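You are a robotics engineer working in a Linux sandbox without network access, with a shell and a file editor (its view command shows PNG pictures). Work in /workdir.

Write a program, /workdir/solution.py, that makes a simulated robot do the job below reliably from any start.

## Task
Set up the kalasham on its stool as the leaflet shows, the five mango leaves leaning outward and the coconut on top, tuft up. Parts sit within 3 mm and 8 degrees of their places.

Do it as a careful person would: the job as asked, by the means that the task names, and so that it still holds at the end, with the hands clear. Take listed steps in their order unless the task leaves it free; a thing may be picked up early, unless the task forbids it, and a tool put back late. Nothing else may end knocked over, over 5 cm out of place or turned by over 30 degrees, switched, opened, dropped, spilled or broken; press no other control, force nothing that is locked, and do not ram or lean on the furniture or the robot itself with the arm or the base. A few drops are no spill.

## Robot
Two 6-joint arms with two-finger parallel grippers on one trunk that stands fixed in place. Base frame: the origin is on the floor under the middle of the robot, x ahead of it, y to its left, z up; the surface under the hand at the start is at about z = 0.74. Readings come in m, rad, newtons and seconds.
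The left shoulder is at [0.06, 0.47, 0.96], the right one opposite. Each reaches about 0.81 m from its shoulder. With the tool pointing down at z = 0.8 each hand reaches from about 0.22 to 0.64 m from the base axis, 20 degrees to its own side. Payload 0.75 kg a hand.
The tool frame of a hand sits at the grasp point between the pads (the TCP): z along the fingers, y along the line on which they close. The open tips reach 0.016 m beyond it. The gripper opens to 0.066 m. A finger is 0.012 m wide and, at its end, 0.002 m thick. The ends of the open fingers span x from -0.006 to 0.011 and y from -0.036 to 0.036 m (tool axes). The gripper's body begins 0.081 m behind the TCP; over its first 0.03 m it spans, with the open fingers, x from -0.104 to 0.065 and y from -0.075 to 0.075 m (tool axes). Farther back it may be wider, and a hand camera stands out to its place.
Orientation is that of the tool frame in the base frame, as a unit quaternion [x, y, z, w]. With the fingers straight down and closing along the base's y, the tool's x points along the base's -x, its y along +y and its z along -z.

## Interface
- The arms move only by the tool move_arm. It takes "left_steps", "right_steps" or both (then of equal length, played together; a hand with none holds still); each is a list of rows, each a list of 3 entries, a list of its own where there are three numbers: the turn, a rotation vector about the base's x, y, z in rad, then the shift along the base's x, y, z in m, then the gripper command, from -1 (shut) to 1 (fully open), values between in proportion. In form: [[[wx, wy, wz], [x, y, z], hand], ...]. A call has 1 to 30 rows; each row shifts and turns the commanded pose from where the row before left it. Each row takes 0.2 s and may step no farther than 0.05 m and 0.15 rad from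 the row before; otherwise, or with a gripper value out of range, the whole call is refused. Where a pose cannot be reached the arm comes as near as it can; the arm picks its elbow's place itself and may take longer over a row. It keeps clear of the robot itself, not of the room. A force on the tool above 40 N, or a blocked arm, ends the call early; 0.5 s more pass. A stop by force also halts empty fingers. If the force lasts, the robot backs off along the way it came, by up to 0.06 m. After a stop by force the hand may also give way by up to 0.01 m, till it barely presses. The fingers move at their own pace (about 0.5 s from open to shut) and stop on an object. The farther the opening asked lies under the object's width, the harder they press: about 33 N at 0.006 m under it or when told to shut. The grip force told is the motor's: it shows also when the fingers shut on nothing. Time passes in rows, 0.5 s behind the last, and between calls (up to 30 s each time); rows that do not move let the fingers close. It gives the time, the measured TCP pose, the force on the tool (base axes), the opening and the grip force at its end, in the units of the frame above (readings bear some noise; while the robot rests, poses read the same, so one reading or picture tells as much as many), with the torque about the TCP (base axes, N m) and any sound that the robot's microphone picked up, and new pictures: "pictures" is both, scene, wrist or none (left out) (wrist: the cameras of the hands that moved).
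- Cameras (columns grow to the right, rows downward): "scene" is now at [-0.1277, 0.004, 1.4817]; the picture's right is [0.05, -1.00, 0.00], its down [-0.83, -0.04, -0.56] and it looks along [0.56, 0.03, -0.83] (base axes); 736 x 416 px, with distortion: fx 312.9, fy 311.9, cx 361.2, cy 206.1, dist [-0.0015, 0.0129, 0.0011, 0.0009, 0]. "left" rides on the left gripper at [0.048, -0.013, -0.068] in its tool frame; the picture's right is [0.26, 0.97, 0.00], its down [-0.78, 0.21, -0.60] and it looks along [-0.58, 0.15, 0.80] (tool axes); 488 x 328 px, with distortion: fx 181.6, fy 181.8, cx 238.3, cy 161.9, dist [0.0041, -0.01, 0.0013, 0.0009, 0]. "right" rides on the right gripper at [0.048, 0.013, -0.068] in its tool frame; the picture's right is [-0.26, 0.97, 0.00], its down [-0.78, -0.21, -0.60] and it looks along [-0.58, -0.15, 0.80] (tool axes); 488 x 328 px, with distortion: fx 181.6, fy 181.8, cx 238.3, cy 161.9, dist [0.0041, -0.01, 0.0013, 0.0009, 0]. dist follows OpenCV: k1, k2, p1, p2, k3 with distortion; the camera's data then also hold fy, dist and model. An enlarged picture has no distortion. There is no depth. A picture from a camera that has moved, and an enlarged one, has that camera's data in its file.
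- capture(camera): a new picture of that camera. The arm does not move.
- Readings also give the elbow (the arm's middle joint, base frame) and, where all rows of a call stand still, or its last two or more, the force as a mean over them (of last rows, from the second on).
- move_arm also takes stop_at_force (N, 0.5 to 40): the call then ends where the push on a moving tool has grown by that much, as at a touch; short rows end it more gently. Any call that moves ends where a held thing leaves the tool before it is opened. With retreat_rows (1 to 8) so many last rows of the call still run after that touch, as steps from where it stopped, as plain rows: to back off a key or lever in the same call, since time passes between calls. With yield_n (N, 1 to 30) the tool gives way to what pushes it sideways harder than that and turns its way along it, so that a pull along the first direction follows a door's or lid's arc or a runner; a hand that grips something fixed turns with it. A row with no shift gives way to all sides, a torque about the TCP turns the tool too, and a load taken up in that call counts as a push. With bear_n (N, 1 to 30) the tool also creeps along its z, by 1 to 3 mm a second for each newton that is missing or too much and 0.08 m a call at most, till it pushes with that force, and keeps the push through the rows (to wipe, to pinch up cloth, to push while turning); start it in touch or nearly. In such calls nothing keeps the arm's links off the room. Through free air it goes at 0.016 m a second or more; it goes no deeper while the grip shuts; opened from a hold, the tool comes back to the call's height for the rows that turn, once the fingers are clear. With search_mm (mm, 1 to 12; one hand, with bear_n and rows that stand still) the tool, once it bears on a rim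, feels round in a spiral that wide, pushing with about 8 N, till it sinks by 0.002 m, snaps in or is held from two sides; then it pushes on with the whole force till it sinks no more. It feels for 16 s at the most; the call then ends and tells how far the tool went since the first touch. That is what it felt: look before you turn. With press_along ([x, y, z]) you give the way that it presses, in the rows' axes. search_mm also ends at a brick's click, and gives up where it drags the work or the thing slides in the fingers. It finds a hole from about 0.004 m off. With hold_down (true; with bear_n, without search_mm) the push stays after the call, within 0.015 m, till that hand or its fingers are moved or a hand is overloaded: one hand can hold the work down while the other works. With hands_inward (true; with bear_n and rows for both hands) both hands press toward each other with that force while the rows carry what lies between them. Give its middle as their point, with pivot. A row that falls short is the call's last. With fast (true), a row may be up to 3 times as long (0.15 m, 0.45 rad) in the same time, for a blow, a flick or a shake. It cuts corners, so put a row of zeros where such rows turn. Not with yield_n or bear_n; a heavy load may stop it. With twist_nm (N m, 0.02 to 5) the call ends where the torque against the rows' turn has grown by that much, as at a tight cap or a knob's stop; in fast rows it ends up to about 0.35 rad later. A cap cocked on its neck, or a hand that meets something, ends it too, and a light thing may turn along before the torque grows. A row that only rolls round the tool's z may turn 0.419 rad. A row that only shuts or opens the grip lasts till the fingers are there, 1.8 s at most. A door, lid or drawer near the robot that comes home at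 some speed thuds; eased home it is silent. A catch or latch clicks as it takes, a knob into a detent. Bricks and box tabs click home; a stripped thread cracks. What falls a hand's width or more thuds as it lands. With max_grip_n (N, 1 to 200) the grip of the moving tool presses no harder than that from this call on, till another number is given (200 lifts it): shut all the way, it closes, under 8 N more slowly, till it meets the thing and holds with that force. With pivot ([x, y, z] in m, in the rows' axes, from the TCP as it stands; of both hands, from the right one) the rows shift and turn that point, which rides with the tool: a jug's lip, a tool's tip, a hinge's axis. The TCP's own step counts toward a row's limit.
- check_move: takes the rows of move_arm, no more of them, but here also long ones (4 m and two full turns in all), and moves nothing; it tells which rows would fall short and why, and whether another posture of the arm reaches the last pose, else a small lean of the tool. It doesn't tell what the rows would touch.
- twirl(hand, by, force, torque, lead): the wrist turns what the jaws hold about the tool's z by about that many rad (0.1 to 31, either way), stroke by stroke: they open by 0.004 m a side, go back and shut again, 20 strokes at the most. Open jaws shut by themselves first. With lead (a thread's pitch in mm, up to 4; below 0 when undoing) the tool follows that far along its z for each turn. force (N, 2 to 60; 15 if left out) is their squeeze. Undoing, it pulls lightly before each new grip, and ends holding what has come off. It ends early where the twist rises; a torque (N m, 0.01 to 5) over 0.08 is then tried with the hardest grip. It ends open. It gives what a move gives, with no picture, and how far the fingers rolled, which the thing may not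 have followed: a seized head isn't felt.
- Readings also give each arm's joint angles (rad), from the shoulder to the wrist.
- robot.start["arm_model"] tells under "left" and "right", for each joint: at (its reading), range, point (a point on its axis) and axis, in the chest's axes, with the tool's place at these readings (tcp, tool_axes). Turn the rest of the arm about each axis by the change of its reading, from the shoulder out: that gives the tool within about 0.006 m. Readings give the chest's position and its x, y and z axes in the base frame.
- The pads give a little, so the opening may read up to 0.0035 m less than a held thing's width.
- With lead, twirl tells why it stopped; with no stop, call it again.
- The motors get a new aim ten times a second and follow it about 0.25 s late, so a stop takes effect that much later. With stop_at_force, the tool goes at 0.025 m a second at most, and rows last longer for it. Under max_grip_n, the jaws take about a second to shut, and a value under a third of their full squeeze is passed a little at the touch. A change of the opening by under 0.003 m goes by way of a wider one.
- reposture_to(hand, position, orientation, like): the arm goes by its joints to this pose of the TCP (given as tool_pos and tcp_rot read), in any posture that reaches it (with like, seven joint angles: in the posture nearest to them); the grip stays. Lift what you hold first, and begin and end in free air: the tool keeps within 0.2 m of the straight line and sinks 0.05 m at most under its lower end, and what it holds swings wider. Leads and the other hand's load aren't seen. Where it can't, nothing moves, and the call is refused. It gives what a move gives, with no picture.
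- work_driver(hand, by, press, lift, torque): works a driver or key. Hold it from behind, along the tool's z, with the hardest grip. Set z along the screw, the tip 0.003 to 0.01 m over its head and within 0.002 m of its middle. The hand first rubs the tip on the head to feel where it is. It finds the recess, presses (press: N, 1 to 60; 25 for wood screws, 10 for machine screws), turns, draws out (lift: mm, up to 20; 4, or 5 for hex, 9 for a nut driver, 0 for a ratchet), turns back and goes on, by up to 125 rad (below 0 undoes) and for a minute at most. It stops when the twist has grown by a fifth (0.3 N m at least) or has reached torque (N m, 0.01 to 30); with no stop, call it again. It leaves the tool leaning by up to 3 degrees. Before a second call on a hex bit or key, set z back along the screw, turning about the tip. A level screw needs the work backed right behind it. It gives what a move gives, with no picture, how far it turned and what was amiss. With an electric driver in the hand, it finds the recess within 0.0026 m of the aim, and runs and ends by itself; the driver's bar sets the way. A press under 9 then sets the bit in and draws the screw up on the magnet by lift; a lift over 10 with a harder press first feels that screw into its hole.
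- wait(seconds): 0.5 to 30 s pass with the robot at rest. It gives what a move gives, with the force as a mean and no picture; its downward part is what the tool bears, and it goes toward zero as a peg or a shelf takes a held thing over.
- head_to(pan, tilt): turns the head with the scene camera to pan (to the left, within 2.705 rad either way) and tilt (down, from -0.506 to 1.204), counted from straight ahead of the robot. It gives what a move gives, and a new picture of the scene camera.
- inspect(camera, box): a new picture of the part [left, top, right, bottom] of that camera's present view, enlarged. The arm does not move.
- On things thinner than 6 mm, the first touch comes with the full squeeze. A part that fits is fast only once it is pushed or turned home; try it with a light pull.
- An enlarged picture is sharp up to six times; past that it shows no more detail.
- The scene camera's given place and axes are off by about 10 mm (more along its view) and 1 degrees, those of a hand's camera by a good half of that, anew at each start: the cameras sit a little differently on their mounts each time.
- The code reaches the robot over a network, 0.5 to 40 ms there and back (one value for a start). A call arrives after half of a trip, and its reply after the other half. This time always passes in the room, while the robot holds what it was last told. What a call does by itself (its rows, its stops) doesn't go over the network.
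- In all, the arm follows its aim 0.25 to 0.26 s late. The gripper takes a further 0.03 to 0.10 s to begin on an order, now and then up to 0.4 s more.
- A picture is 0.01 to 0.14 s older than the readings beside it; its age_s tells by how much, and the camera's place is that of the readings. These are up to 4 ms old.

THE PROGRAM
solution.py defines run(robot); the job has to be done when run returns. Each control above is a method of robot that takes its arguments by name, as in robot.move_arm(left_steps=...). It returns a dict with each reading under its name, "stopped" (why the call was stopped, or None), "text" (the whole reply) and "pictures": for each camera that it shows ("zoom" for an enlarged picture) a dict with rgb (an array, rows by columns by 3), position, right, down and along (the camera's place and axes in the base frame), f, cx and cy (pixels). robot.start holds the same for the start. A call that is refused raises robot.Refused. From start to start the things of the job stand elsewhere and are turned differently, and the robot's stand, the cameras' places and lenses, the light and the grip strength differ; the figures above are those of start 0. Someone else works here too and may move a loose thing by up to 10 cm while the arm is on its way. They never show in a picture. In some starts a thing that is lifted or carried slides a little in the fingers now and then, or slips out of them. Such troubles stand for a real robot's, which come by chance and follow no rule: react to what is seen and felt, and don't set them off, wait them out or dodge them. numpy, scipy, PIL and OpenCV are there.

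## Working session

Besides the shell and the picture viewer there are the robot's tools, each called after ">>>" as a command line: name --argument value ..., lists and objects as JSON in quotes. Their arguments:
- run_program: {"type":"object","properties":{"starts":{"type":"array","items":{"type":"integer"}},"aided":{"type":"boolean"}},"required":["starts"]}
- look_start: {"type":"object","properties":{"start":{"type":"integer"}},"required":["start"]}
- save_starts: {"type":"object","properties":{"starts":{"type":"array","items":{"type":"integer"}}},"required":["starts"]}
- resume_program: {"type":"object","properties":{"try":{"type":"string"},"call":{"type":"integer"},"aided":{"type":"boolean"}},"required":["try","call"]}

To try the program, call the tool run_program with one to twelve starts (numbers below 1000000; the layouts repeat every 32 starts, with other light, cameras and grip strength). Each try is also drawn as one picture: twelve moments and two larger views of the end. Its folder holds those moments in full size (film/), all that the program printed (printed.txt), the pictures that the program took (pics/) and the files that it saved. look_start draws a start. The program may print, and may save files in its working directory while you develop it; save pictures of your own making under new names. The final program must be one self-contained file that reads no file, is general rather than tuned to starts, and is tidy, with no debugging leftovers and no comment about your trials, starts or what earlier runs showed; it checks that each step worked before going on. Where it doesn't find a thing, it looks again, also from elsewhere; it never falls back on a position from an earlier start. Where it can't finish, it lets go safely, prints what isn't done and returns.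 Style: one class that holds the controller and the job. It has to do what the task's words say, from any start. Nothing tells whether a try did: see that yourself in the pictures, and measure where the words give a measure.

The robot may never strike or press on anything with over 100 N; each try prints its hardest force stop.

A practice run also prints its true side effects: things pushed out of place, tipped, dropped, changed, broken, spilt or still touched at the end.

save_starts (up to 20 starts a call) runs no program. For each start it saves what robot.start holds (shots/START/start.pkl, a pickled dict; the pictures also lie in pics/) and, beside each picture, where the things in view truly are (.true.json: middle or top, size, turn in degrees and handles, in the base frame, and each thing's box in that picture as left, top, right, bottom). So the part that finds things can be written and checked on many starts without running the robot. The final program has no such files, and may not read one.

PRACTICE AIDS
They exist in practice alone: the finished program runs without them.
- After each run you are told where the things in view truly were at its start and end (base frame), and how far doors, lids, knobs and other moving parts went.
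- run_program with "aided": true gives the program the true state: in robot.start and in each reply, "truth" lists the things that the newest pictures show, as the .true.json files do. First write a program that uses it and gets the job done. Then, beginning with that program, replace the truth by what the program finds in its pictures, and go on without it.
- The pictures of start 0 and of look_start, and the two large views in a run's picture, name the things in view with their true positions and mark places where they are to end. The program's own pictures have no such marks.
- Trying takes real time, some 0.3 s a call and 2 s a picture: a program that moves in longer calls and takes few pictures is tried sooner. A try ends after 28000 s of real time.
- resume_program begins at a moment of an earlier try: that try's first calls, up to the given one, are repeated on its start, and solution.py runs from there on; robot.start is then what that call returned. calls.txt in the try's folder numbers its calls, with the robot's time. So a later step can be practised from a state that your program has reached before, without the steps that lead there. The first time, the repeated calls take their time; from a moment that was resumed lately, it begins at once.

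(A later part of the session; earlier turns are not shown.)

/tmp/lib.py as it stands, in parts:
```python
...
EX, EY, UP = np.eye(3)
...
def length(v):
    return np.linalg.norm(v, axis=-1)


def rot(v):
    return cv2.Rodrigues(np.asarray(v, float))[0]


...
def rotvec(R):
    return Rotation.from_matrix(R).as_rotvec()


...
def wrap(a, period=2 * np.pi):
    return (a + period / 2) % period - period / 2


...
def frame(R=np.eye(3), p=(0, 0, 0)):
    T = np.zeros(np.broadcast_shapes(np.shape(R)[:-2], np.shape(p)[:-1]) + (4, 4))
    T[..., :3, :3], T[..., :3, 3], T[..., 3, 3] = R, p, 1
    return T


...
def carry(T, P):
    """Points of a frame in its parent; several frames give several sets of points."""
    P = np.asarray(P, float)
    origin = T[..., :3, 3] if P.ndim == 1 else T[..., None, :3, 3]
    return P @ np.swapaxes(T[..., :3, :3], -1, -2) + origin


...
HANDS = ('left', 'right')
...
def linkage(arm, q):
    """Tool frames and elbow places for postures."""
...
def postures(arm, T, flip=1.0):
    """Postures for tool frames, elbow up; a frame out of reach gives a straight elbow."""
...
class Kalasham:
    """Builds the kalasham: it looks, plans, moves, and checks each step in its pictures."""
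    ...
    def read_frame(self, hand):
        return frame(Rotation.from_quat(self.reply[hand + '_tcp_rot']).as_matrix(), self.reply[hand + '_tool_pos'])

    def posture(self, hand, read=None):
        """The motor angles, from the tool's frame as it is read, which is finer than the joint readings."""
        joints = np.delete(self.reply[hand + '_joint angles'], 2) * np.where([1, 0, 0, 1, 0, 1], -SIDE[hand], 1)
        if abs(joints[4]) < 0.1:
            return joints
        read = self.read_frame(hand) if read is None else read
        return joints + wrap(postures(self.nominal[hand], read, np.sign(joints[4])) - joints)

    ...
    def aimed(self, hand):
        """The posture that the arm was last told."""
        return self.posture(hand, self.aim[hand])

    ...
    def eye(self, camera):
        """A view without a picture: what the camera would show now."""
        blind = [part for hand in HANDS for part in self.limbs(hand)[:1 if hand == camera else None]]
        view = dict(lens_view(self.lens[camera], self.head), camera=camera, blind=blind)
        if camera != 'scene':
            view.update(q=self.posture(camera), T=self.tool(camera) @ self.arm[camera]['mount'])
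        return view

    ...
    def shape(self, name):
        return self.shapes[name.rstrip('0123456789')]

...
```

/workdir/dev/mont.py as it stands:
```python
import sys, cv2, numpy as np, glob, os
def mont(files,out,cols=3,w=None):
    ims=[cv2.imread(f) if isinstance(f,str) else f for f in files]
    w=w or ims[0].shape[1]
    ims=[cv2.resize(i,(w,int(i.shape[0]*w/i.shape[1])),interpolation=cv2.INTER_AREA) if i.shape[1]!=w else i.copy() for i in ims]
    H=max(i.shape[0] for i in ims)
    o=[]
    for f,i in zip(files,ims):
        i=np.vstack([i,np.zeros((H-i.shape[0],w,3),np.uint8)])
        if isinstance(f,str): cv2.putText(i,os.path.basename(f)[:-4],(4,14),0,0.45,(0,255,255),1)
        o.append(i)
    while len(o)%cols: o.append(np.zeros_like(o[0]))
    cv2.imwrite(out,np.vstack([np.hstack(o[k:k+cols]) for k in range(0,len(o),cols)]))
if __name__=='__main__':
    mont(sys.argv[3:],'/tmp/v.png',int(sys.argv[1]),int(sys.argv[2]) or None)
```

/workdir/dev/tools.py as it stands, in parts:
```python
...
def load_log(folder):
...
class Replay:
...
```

```bash
cd /workdir; cat > /tmp/fr.py <<'E'
import sys; sys.path.insert(0,'/workdir/dev')
from tools import *
for folder in ['runs/010_start32','runs/010_start33','runs/011_start34','runs/011_start39']:
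    L=load_log(folder); k=Kalasham(Replay(L)); D={h:[] for h in HANDS}
    qa={h:k.aimed(h) for h in HANDS}; sg={h:np.zeros(6) for h in HANDS}
    for name,kw,r in L[1:]:
        if name!='move_arm': continue
        k.reply=r
        for h in HANDS:
            if h+'_steps' not in kw: continue
            for w,d,g in kw[h+'_steps']:
                T=k.aim[h]; k.aim[h]=frame(rot(w)@T[:3,:3],T[:3,3]+d)
                q=qa[h]+wrap(postures(k.nominal[h],k.aim[h])-qa[h]); sg[h]=np.clip(sg[h]+(q-qa[h])/0.015,-1,1); qa[h]=q
            if r['stopped'] or 'out of reach' in r['text']: k.aim[h]=k.read_frame(h); qa[h]=k.posture(h); continue
            if length(kw[h+'_steps'][-1][1])<1e-9:
                q=k.posture(h); e=np.eye(6)*1e-4
                lev=(linkage(k.nominal[h],q+e)[0]-linkage(k.nominal[h],q)[0])[:,2,3]/1e-4
                D[h].append((qa[h]-q,sg[h].copy(),lev))
    for h in HANDS:
        E,S,G=map(np.array,zip(*D[h])); txt=''
        for j in range(6):
            A=np.column_stack([S[:,j],G[:,j],np.ones(len(E))])[:,[0,1,2] if 0<j<5 else [0,2]]; x=np.linalg.lstsq(A,E[:,j],rcond=None)[0]
            txt+=' | '+' '.join('%5.1f'%v for v in x*1000)+' sd%.1f'%(1000*np.std(A@x-E[:,j]))
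        print(folder[-7:],h[0],len(E),txt)
E
python3 /tmp/fr.py; sed -n 1,12p runs/011_start34/calls.txt; python3 - <<'E'
import sys; sys.path.insert(0,'/workdir/dev')
from tools import *
L=load_log('runs/011_start34')
print(L[1][2]['text']); 
for n,kw,r in L:
    if n=='inspect': print(r.keys(), r['text']); break
print([ (n,r.get('clock')) for n,kw,r in L[10:30]])
E
```

```text
start32 l 14  |   1.3  -0.6 sd7.5 |  12.1 275.0 135.9 sd22.2 |  11.2 327.6 137.8 sd46.2 |  14.1 299.3  -8.1 sd47.6 | -12.5 -50.7  -8.9 sd35.2 | -21.2   1.1 sd59.0
start32 r 16  |   4.1  -2.2 sd4.5 |  17.4  11.4 -10.8 sd3.0 |  11.7 152.4  54.9 sd10.6 |  31.5 -25.5 -14.7 sd54.7 |   7.1 -255.8 -19.1 sd15.2 | -36.8  16.0 sd47.1
start33 l 13  |   4.8  -1.2 sd6.6 |   4.3 333.0 174.9 sd11.4 |  -5.0 446.4 191.4 sd32.8 |  37.5 436.1 -39.6 sd150.1 | -13.1 140.1  -5.4 sd32.0 | -63.4  45.1 sd149.1
start33 r 15  |   6.9  -4.8 sd6.6 |  15.8 224.8 102.6 sd10.4 |   7.5 284.5 125.8 sd19.6 |  82.3 -449.6   8.4 sd65.0 |  -1.9 -219.4 -28.8 sd22.9 | -47.3  -5.3 sd72.4
start34 l 25  |   5.1   2.1 sd5.2 |   4.5 128.6  63.2 sd16.8 |  -9.2 -71.6 -10.0 sd27.7 |   5.5 172.2  -6.3 sd41.6 | -14.1 113.1 -19.6 sd24.0 | -12.8  25.7 sd42.4
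start34 r 21  |   4.8   1.4 sd7.6 |  11.1  35.0   9.6 sd12.1 |  -0.5  20.7   0.6 sd17.6 |  19.7 119.1   0.8 sd40.4 |  -2.2 -48.7 -10.4 sd19.6 | -10.1  -9.1 sd41.4
start39 l 25  |   6.8   3.6 sd10.2 |   9.9 152.5  69.5 sd19.3 |  13.4 -44.3  -8.7 sd29.3 |  11.2 173.7 -10.8 sd38.1 |   1.7  65.7  -9.3 sd27.5 |  -6.9  18.7 sd43.2
start39 r 21  |   4.7   2.4 sd8.5 |  17.3 126.5  54.8 sd14.8 |   9.3   8.2   4.5 sd23.3 |   6.1 235.1  15.3 sd26.6 |  -5.8  96.4 -12.3 sd26.4 | -14.2 -13.0 sd31.1
1 3.2 s move_arm
2 5.5 s move_arm
3 5.6 s inspect
4 5.7 s inspect
5 5.7 s inspect
6 5.8 s inspect
7 5.8 s inspect
8 5.9 s inspect
9 6.0 s inspect
10 6.0 s inspect
11 6.1 s inspect
12 6.1 s inspect
clock: 3.2
left_tool_pos: [0.3658, 0.4369, 1.1558]
left_tcp_rot: [0.051, 0.992, -0.017, 0.115]
left_contact_force: [5.8, -1.9, 5.1]
left_torque: [0.06, 0.08, 0.11]
left_grip_width: 0.0662
left_finger_force: 0.1
left_joint angles: [0.091, -0.281, 0.0, 1.564, 0.026, 1.628, -0.007]
left_elbow: [0.0343, 0.4699, 1.266]
right_tool_pos: [0.3125, -0.1651, 1.0894]
right_tcp_rot: [-0.002, 1.0, -0.007, -0.008]
right_contact_force: [-2.7, -2.1, -2.7]
right_torque: [0.05, -0.09, -0.05]
right_grip_width: 0.0659
right_finger_force: 0.0
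right_joint angles: [0.878, 0.147, 0.0, 1.286, 0.003, 1.73, 0.873]
right_elbow: [0.1259, -0.3911, 1.2484]
left joints allow a turn about the tool's z of: [2.967, -2.967]
chest position: [0.0, -0.0001, 0.9601]
chest axes: [[1.0, 0.0, 0.0], [0.0, 1.0, 0.0], [0.0, 0.0, 1.0]]
head pan, tilt: [-0.051, 0.778]
dict_keys(['stopped', 'text', '3.98 times; it has an f, cx and cy of its own', 'truth', 'pictures']) 3.98 times; it has an f, cx and cy of its own
[('inspect', None), ('inspect', None), ('inspect', None), ('inspect', None), ('inspect', None), ('inspect', None), ('move_arm', 20.9), ('inspect', None), ('move_arm', 26.0), ('inspect', None), ('move_arm', 32.8), ('move_arm', 34.5), ('inspect', None), ('move_arm', 39.9), ('inspect', None), ('move_arm', 44.2), ('inspect', None), ('move_arm', 51.1), ('inspect', None), ('move_arm', 56.0)]
```

```bash
cd /workdir; cat > /tmp/fr2.py <<'E'
import sys; sys.path.insert(0,'/workdir/dev')
from tools import *
for folder in ['runs/011_start34']:
    L=load_log(folder); k=Kalasham(Replay(L))
    for n,(name,kw,r) in enumerate(L):
        if name!='move_arm': continue
        before_={h:k.read_frame(h) for h in HANDS}
        k.reply=r
        for h in HANDS:
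            if h+'_steps' not in kw: continue
            T2=before_[h]
            for w,d,g in kw[h+'_steps']:
                T=k.aim[h]; k.aim[h]=frame(rot(w)@T[:3,:3],T[:3,3]+d); T2=frame(rot(w)@T2[:3,:3],T2[:3,3]+d)
            R=k.read_frame(h)
            if h=='left': print(n,h[0],len(kw[h+'_steps']),'acc',((R-k.aim[h])[:3,3]*1000).round(1),(rotvec(R[:3,:3]@k.aim[h][:3,:3].T)*1000).round(0),'| rebased',((R-T2)[:3,3]*1000).round(1),(rotvec(R[:3,:3]@T2[:3,:3].T)*1000).round(0),r['stopped'])
            if r['stopped'] or 'out of reach' in r['text']: k.aim[h]=k.read_frame(h)
E
python3 /tmp/fr2.py; cat dev/e5.py | head -50
```

```text
1 l 12 acc [ 1.8 -2.6  5.1] [-21.  12.  -5.] | rebased [ 1.8 -2.6  5.1] [-21.  12.  -5.] None
16 l 24 acc [1.2 3.6 5.6] [29.  4. 14.] | rebased [-0.3  6.3  1. ] [28. 22. -6.] None
18 l 22 acc [ 0.6  3.2 -8.4] [ 7. 19.  6.] | rebased [ -0.6  -0.4 -14. ] [29. 41.  5.] None
20 l 30 acc [ 0.1  5.8 -1.1] [26. 24. 31.] | rebased [-0.5  2.6  7.3] [45. 30. 34.] None
21 l 6 acc [-0.1  6.2 -0.5] [28. 20. 32.] | rebased [-0.2  0.4  0.6] [ 4.  8. -6.] None
23 l 23 acc [-5.7  0.3 -3.1] [ 19.  38. -21.] | rebased [-5.6 -5.9 -2.5] [56. 12. -7.] None
25 l 17 acc [ 0.1  3.8 -8.2] [35. 34. 24.] | rebased [ 5.8  3.5 -5.2] [-9. 43.  8.] None
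27 l 30 acc [  1.2   3.1 -14.7] [30. 11. -9.] | rebased [ 1.2 -0.6 -6.5] [52. 53. 18.] None
29 l 20 acc [-2.9  0.5 -2.6] [39.  6. -1.] | rebased [-4.2 -2.6 12.1] [51.  6. 29.] None
31 l 20 acc [ -2.4  -1.7 -14.3] [ 6. 32.  9.] | rebased [  0.5  -2.2 -11.7] [ 12.  58. -20.] None
33 l 12 acc [ 3.9 -4.6  6.3] [-28.   6.  -2.] | rebased [ 6.3 -2.9 20.6] [-23. -10. -32.] None
53 l 15 acc [0.6 2.7 7.4] [-5. -5. 10.] | rebased [-1.1  5.   1.6] [ 17. -13.   7.] None
55 l 10 acc [-2.3 -1.   6.4] [-12.   8.   2.] | rebased [-2.9 -3.7 -1. ] [-3.  7. -6.] None
57 l 13 acc [-0.6 -1.   8. ] [-16.   3.  -0.] | rebased [ 1.6 -0.1  1.6] [-2.  0.  2.] None
59 l 30 acc [-4.9  1.1  6.3] [ 34.  13. -12.] | rebased [-4.3  2.2 -1.7] [ 21.   4. -15.] None
60 l 8 acc [-5.2  0.7  6.3] [ 26.  23. -19.] | rebased [-0.3 -0.4  0. ] [6. 6. 9.] None
62 l 20 acc [-6.5  0.2 -8.8] [36. 32. 11.] | rebased [ -1.4  -0.5 -15.1] [ 20.  51. -20.] None
64 l 14 acc [-1.6 -2.6  5.2] [31. 15. -7.] | rebased [ 4.9 -2.8 14. ] [ 37. -25.  20.] None
66 l 23 acc [-7.1 -1.4 -0.7] [-0. 27. 14.] | rebased [-5.5  1.2 -5.9] [  9.  43. -16.] None
68 l 30 acc [-1.9 -2.9  5.8] [29. -3.  5.] | rebased [ 5.2 -1.6  6.5] [ 25. -32.  -4.] None
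69 l 17 acc [-2.6 -4.2  6.2] [ 21.  16. -26.] | rebased [-0.6 -1.2  0.4] [19.  6.  2.] None
71 l 16 acc [-4.9 -1.6  1.4] [26. 25.  1.] | rebased [-2.3  2.6 -4.8] [-8. 39.  6.] None
73 l 9 acc [-1.3 -2.7  7.9] [ 28.  10. -16.] | rebased [ 3.6 -1.1  6.6] [ 17. -23.  -7.] None
75 l 30 acc [-0.6 -2.7  8.9] [-16.  20.  -9.] | rebased [0.7 0.1 1. ] [17. 23. -2.] None
76 l 9 acc [-0.5 -2.   9. ] [ -5.  24. -20.] | rebased [0.  0.7 0.1] [-5.  1. -6.] None
78 l 11 acc [-4.2  1.2  5.4] [-3. 39. -5.] | rebased [-3.7  3.2 -3.7] [-11.  10.   6.] None
80 l 24 acc [-3.2  3.3 -5.5] [ 8. 16. 14.] | rebased [  1.    2.1 -10.8] [  9.  33. -22.] None
82 l 13 acc [-5.9 -1.  -4.2] [28. 12. -3.] | rebased [-2.7 -4.3  1.3] [ 24.  -6. -15.] None
84 l 30 acc [-5.3 -0.5  1.9] [ 1. 47. -9.] | rebased [0.6 0.4 6.1] [ 20.  30. -26.] None
85 l 2 acc [-5.2 -0.4  1.9] [ 1. 47. -9.] | rebased [0.1 0.1 0. ] [0. 0. 0.] None
87 l 12 acc [-4.5 -2.8  0.6] [-15.  32. -14.] | rebased [ 0.7 -2.4 -1.3] [22.  4. -3.] None
89 l 16 acc [ 1.  -2.4 -2.1] [-21.  26. -12.] | rebased [ 5.5  0.4 -2.7] [ 12.  15. -26.] None
def readq(h,last):
    q=phys(h,last[h+'_joint angles']); p,R,ax,pts=chain(h,q)
    J=np.vstack([np.cross(ax,p-pts).T/1e-4,ax.T/1e-3,np.eye(6)/1e-3])
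    e=np.r_[(np.array(last[h+'_tool_pos'])-p)/1e-4,rvec(Rot.from_quat(last[h+'_tcp_rot']).as_matrix()@R.T)/1e-3,np.zeros(6)]
    return q+np.linalg.lstsq(J,e,rcond=None)[0]
def run(robot):
    d=Dev(robot); h='right'
    for k in SH: d.goq(k,[park(k)])
    def play(qs,still=5):
        p0,R0=d.cmd[h]; rows=[]
        for q in qs:
            p,R=fk(h,q); rows.append([list(map(float,rvec(R@R0.T))),list(map(float,p-p0)),1.0]); p0,R0=p,R
        rows+=[[[0,0,0],[0,0,0],1.0]]*still
        d.cmd[h]=(p0,R0); d.call('move_arm',right_steps=rows)
    def show(tag,p,q):
        print(tag,((np.array(d.last[h+'_tool_pos'])-p)*1000).round(1),((readq(h,d.last)-q)*1000).round(1),d.last[h+'_contact_force'])
    for p,yaw,lean,roll in (([0.48,-0.05,0.95],0.5,0.9,0.7),([0.40,-0.08,0.95],0.0,0.7,0.0)):
        p=np.array(p); R=rot([0,0,yaw])@radial_R(h,p,lean,roll); q=ik(h,p,R); print('POSE',q)
        up=ik(h,p+[0,0,0.03],R); print('dq',(q-up)*1000)
        d.goq(h,[up]); play([up+(q-up)*t for t in (0.25,0.5,0.75,1)],0); show('t0',p,q)
        for k in range(6): d.call('wait',seconds=0.5); show('wait',p,q)
        for n in (4,12):
            for k in range(4):
                play([up],1); play([up+(q-up)*t for t in np.arange(1,n+1)/n]); show(f'rep{n}',p,q)
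        sg=np.sign(q-up); far=q-sg*np.array([0.03,0.06,0.04,0.05,0.05,0.05]); c=np.zeros(6)
        for k in range(7):
            play([(far+q)/2+c,far+c],1); play([far+(q-far)*t+c for t in np.arange(1,7)/6]); show('learn',p,q)
            c-=(readq(h,d.last)-q)*(1 if k<2 else 0.5)
        print('c',c*1000)
        for k in range(1,9):
            pp=p-[0,0,0.003*k]; qq=ik(h,pp,R); play([qq+c]); show('down',pp,qq)
        for k in range(2):
            play([(far+q)/2+c,far+c],1); play([far+(q-far)*t+c for t in np.arange(1,7)/6]); show('again',p,q)
            play([ik(h,p-[0,0,0.003*k],R)+c for k in range(1,6)]); show('down15',p-[0,0,0.015],ik(h,p-[0,0,0.015],R))
        play([(far+q)/2,far],1); c=np.zeros(6); play([q]); show('int',p,q)
        for k in range(8):
            c-=(readq(h,d.last)-q)*0.9; play([q+c],4); show('int',p,q)
```

```bash
cd /workdir; cat > /tmp/fr.py <<'E'
import sys; sys.path.insert(0,'/workdir/dev')
from tools import *
for folder in ['runs/010_start32','runs/010_start33','runs/011_start34','runs/011_start39']:
    L=load_log(folder); k=Kalasham(Replay(L)); D={h:[] for h in HANDS}; dead={h:False for h in HANDS}
    qa={h:k.aimed(h) for h in HANDS}; sg={h:np.zeros(6) for h in HANDS}
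    for name,kw,r in L[1:]:
        if name!='move_arm': continue
        k.reply=r
        for h in HANDS:
            if h+'_steps' not in kw or dead[h]: continue
            for w,d,g in kw[h+'_steps']:
                T=k.aim[h]; k.aim[h]=frame(rot(w)@T[:3,:3],T[:3,3]+d)
                q=qa[h]+wrap(postures(k.nominal[h],k.aim[h])-qa[h]); sg[h]=np.clip(sg[h]+(q-qa[h])/0.015,-1,1); qa[h]=q
            if r['stopped'] or 'out of reach' in r['text']: dead[h]=True; continue
            if length(kw[h+'_steps'][-1][1])<1e-9:
                q=k.posture(h); e=np.eye(6)*1e-4; T=linkage(k.nominal[h],q)[0]; Te=linkage(k.nominal[h],q+e)[0]
                J=np.vstack([((Te-T)[:,:3,3]/1e-4).T,(rotvec(Te[:,:3,:3]@T[:3,:3].T)/1e-4).T])
                lev=(carry(Te,-0.1*UP)-carry(T,-0.1*UP))[:,2]/1e-4
                A=np.hstack([J*sg[h],(J*lev)[:,1:5],np.block([[np.eye(3),np.zeros((3,3))],[np.zeros((3,3)),T[:3,:3]]])])
                D[h].append((np.r_[(k.aim[h]-T)[:3,3],rotvec(k.aim[h][:3,:3]@T[:3,:3].T)],A))
    for h in HANDS:
        if len(D[h])<6: continue
        E,A=map(np.array,zip(*D[h])); W=np.array([1,1,1,.15,.15,.15])
        x=np.linalg.lstsq((A*W[:,None]).reshape(-1,A.shape[-1]),(E*W).ravel(),rcond=None)[0]
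        print(folder[-7:],h[0],len(E),'fr',(x[:6]*1000).round(0),'g',(x[6:10]*1000).round(0),'off',(x[10:]*1000).round(0),'sd',((A@x-E).std(0)*1000).round(1))
E
python3 /tmp/fr.py; cat runs/008_start0/printed.txt | sed -n 1,52p
```

```text
start32 l 10 fr [ 4. 14.  8.  1.  1.  4.] g [40. 38. 92. 45.] off [ -1.   2. -10. -21.  15.   1.] sd [0.7 0.6 0.4 2.5 2.9 3.2]
start32 r 16 fr [ 3. 15.  6.  0.  0.  3.] g [ 34.  64. 179.  -5.] off [-1. -2. -6. 16. 14.  0.] sd [1.8 1.7 2.4 5.4 3.1 4.9]
start33 l 10 fr [ 4.  7.  2.  0. -3.  6.] g [ 60. -12.  54.  81.] off [ -0.   0. -12. -17.  12.  -0.] sd [0.3 0.9 5.1 6.8 5.7 2.6]
start33 r 15 fr [ 1. 11.  2. -1. -6.  2.] g [ 39.  52. 112.   8.] off [-3. -2. -9. 20. 20. -1.] sd [1.3 1.9 2.6 6.6 4.2 5.6]
start34 l 25 fr [ 5. 11.  5.  0. -1.  6.] g [ 47.  17. 143.  52.] off [  0.   0. -12. -20.  12.   2.] sd [0.7 0.9 1.4 2.7 2.8 2.1]
start34 r 21 fr [ 5. 14.  6.  2.  1.  6.] g [ 50.  16. 119.  45.] off [ 1.  1. -7. 18. 15. -2.] sd [0.9 0.6 1.4 2.8 3.1 2.6]
start39 l 25 fr [6. 8. 2. 1. 1. 4.] g [57.  4. 58. 52.] off [  0.   1. -11. -22.  15.  -2.] sd [1.2 1.2 2.7 4.2 3.9 3.8]
start39 r 21 fr [ 5. 11.  4. -1.  1.  2.] g [ 53.  13. 197.  88.] off [ 1.  1. -9. 17. 13.  0.] sd [0.9 0.9 1.8 3.8 4.1 4. ]
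POSE [ 0.6226  0.4739  1.5283  1.0044  0.6079 -0.6634]
dq [   0.       38.6157   43.7012   92.1444  -47.3922 -114.0976]
t0 [ 0.1 -0.7  0.7] [-3.  -0.9  1.5  9.6  4.  -3.2] [1.5, 0.8, 2.9]
wait [-0.1 -0.7  0.2] [-2.9 -0.4  2.2 10.6  3.9 -2.7] [0.8, 0.8, 3.9]
wait [-0.1 -0.4 -0.1] [-2.1  0.2  2.  10.2  2.5 -3. ] [1.0, 0.9, 3.1]
wait [-0.1 -0.5 -0.4] [-2.3  0.4  2.6 10.3  2.5 -2.7] [1.3, 0.0, 2.9]
wait [-0.2 -0.6 -0.6] [-2.4  0.5  2.8  9.8  2.9 -3.7] [-0.3, -0.4, 2.5]
wait [-0.3 -0.7 -0.9] [-2.5  0.7  3.4 11.   2.9 -4.4] [0.1, 0.0, 2.3]
wait [-0.3 -0.7 -1.1] [-2.5  1.1  3.4 11.   2.9 -4.5] [-1.0, 0.2, 3.0]
rep4 [-0.2 -0.2  0. ] [-2.3  1.   0.1  9.1  5.3 -3.7] [1.0, 1.2, 3.3]
rep4 [-0.2 -0.3  0.3] [-2.6  0.5  0.3  9.9  5.8 -4.3] [0.8, 0.6, 3.0]
rep4 [ 0.9  0.2 -0.5] [-2.9  4.8 -4.  10.2  5.2 -3.2] [0.8, -0.1, 3.1]
rep4 [ 0.1 -0.3 -0.3] [-2.9  1.9 -0.1 11.1  5.4 -5.2] [1.3, 0.9, 3.1]
rep12 [0.8 0.  0.6] [-2.8  2.2 -3.5  7.6  5.2  1.3] [0.4, 1.4, 3.4]
rep12 [ 0.1 -0.4  0.1] [-2.3  0.2  1.4  9.6  2.4 -1.7] [1.0, 1.2, 3.1]
rep12 [0.5 0.  1. ] [-2.7  1.3 -3.4  7.   6.5  0.8] [0.3, 0.8, 2.5]
rep12 [ 0.2 -0.4 -2. ] [-2.2  3.9  1.5 10.4  1.7 -2.9] [-0.8, -0.9, 2.6]
learn [ 0.2 -0.2  0.1] [ -2.2   0.2   2.8  15.2   0.4 -10.5] [0.0, 0.5, 3.2]
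learn [ 1.3 -0.7 -1.2] [ -1.7   1.7   3.2   9.8  -6.8 -11.3] [1.2, -0.1, 2.9]
learn [ 1.4 -0.8  0.8] [ -1.4  -0.2  -3.9 -10.7  -0.1  16.3] [0.9, 0.8, 2.3]
learn [-0.3 -0.3  1.4] [-1.  -1.5 -4.1 -9.5  8.1  9.1] [0.0, -0.1, 2.2]
learn [ 0.2 -0.3  0.4] [-0.6 -0.6  0.1  0.7 -0.3  2.4] [-0.1, 1.0, 2.5]
learn [-0.3  0.2 -1.3] [-0.2  2.8  0.2  5.   1.1 -8.4] [0.4, 0.3, 3.8]
learn [-1.1  0.   1.2] [ 1.6 -4.5  3.8 -0.1 -2.   0.1] [0.3, 0.5, 2.9]
c [  4.64     0.0959  -4.0687 -17.7596   3.1026  12.0444]
down [-1.   0.1 -0.4] [ 1.7 -1.   1.9 -3.3 -1.   5.5] [0.9, 0.2, 3.0]
down [-0.4  0.8 -0.7] [ 1.8  1.9 -1.1 -0.8 -1.1  4.3] [1.1, 0.9, 2.3]
down [-0.4  0.8  0. ] [ 2.   0.6 -0.8 -0.5 -1.6  5.3] [0.2, 0.0, 2.7]
down [-0.4  0.7  0.5] [ 1.9 -0.4 -1.2 -2.5 -1.   6.1] [0.3, 1.2, 2.9]
down [-0.6  1.1  0.7] [ 2.3  0.  -2.6 -3.3  0.6  5.1] [1.4, -0.1, 2.9]
down [-1.5  0.5 -0.2] [ 2.5 -2.   4.5  3.5 -2.6 -1.3] [1.7, 1.0, 3.3]
down [-1.3  0.4  0. ] [ 2.1 -1.9  3.3  1.8 -1.5 -1.1] [0.5, 1.2, 2.0]
down [-1.6  0.6 -0.4] [ 2.5 -1.3  4.   3.6 -1.7 -1. ] [1.1, 0.3, 2.0]
again [-0.6  1.   0.7] [ 2.5 -0.2 -2.3 -4.3 -0.1  3.6] [0.8, -0.2, 1.9]
down15 [-0.8  0.7  0.6] [ 3.  -1.6 -0.9 -8.9 -1.7 10.8] [1.1, 1.6, 4.0]
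again [-0.8  1.1  0. ] [ 2.5  0.8 -1.3 -0.4 -0.6 -3.5] [1.4, -0.7, 2.8]
down15 [-1.3  1.   0.4] [ 3.  -1.4  1.2 -0.1 -1.6  2.1] [0.9, 1.1, 3.3]
int [-1.7  1.2  1. ] [ 2.3 -2.3  3.1  9.9  0.2 -3.8] [1.1, 1.0, 2.6]
int [-0.3  0.7 -1.7] [ 2.   2.1  3.8  9.6 -7.  -6.5] [0.5, 2.4, 3.0]
int [-0.4  0.4 -2.1] [ 1.7  2.1  4.9  9.5 -7.1 -6.8] [1.7, 2.5, 2.7]
int [-2.1 -0.6 -3.8] [ 0.3  2.7  4.6 -2.2  5.1 -6.5] [-2.2, -1.6, 0.3]
int [-1.1 -1.9 -3.7] [ -1.3   2.2   1.9 -16.3   6.5  14.3] [-6.3, -3.6, -1.2]
int [-0.3 -0.3 -1.3] [-1.3  2.   1.1  4.6  3.  -1. ] [-3.7, -2.3, -0.6]
int [ 1.  -0.7 -0.9] [-1.2  2.  -1.6 -4.7 -1.2  0.7] [-4.8, -2.4, -1.6]
int [ 1.5 -0.6 -0.5] [-1.7  2.2 -1.9 -0.7 -2.3  0.9] [-2.3, -0.8, -1.1]
int [1.2 0.1 0.3] [-1.8  2.5 -3.5  4.8  1.2 -1.3] [-0.2, 0.3, -1.2]
POSE [ 0.8538  0.2136  1.8342 -0.      0.3938  0.    ]
dq [  0.      40.9735  51.606   -0.     -92.5794   0.    ]
t0 [ 3.  -2.5  0.9] [-11.2  -1.8   1.4  25.1  -3.7 -29.3] [2.2, -0.9, 2.5]
wait [ 2.7 -2.3  0.6] [-11.   -1.7   2.3  28.7  -4.9 -29.7] [0.0, 0.3, 3.0]
wait [ 2.4 -2.2  0.4] [-10.5  -1.6   2.7  28.8  -5.  -29.5] [0.4, 0.6, 3.1]
wait [ 2.2 -2.2  0.1] [-10.2  -1.2   2.8  28.5  -4.2 -29.5] [0.4, 0.7, 2.4]
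```

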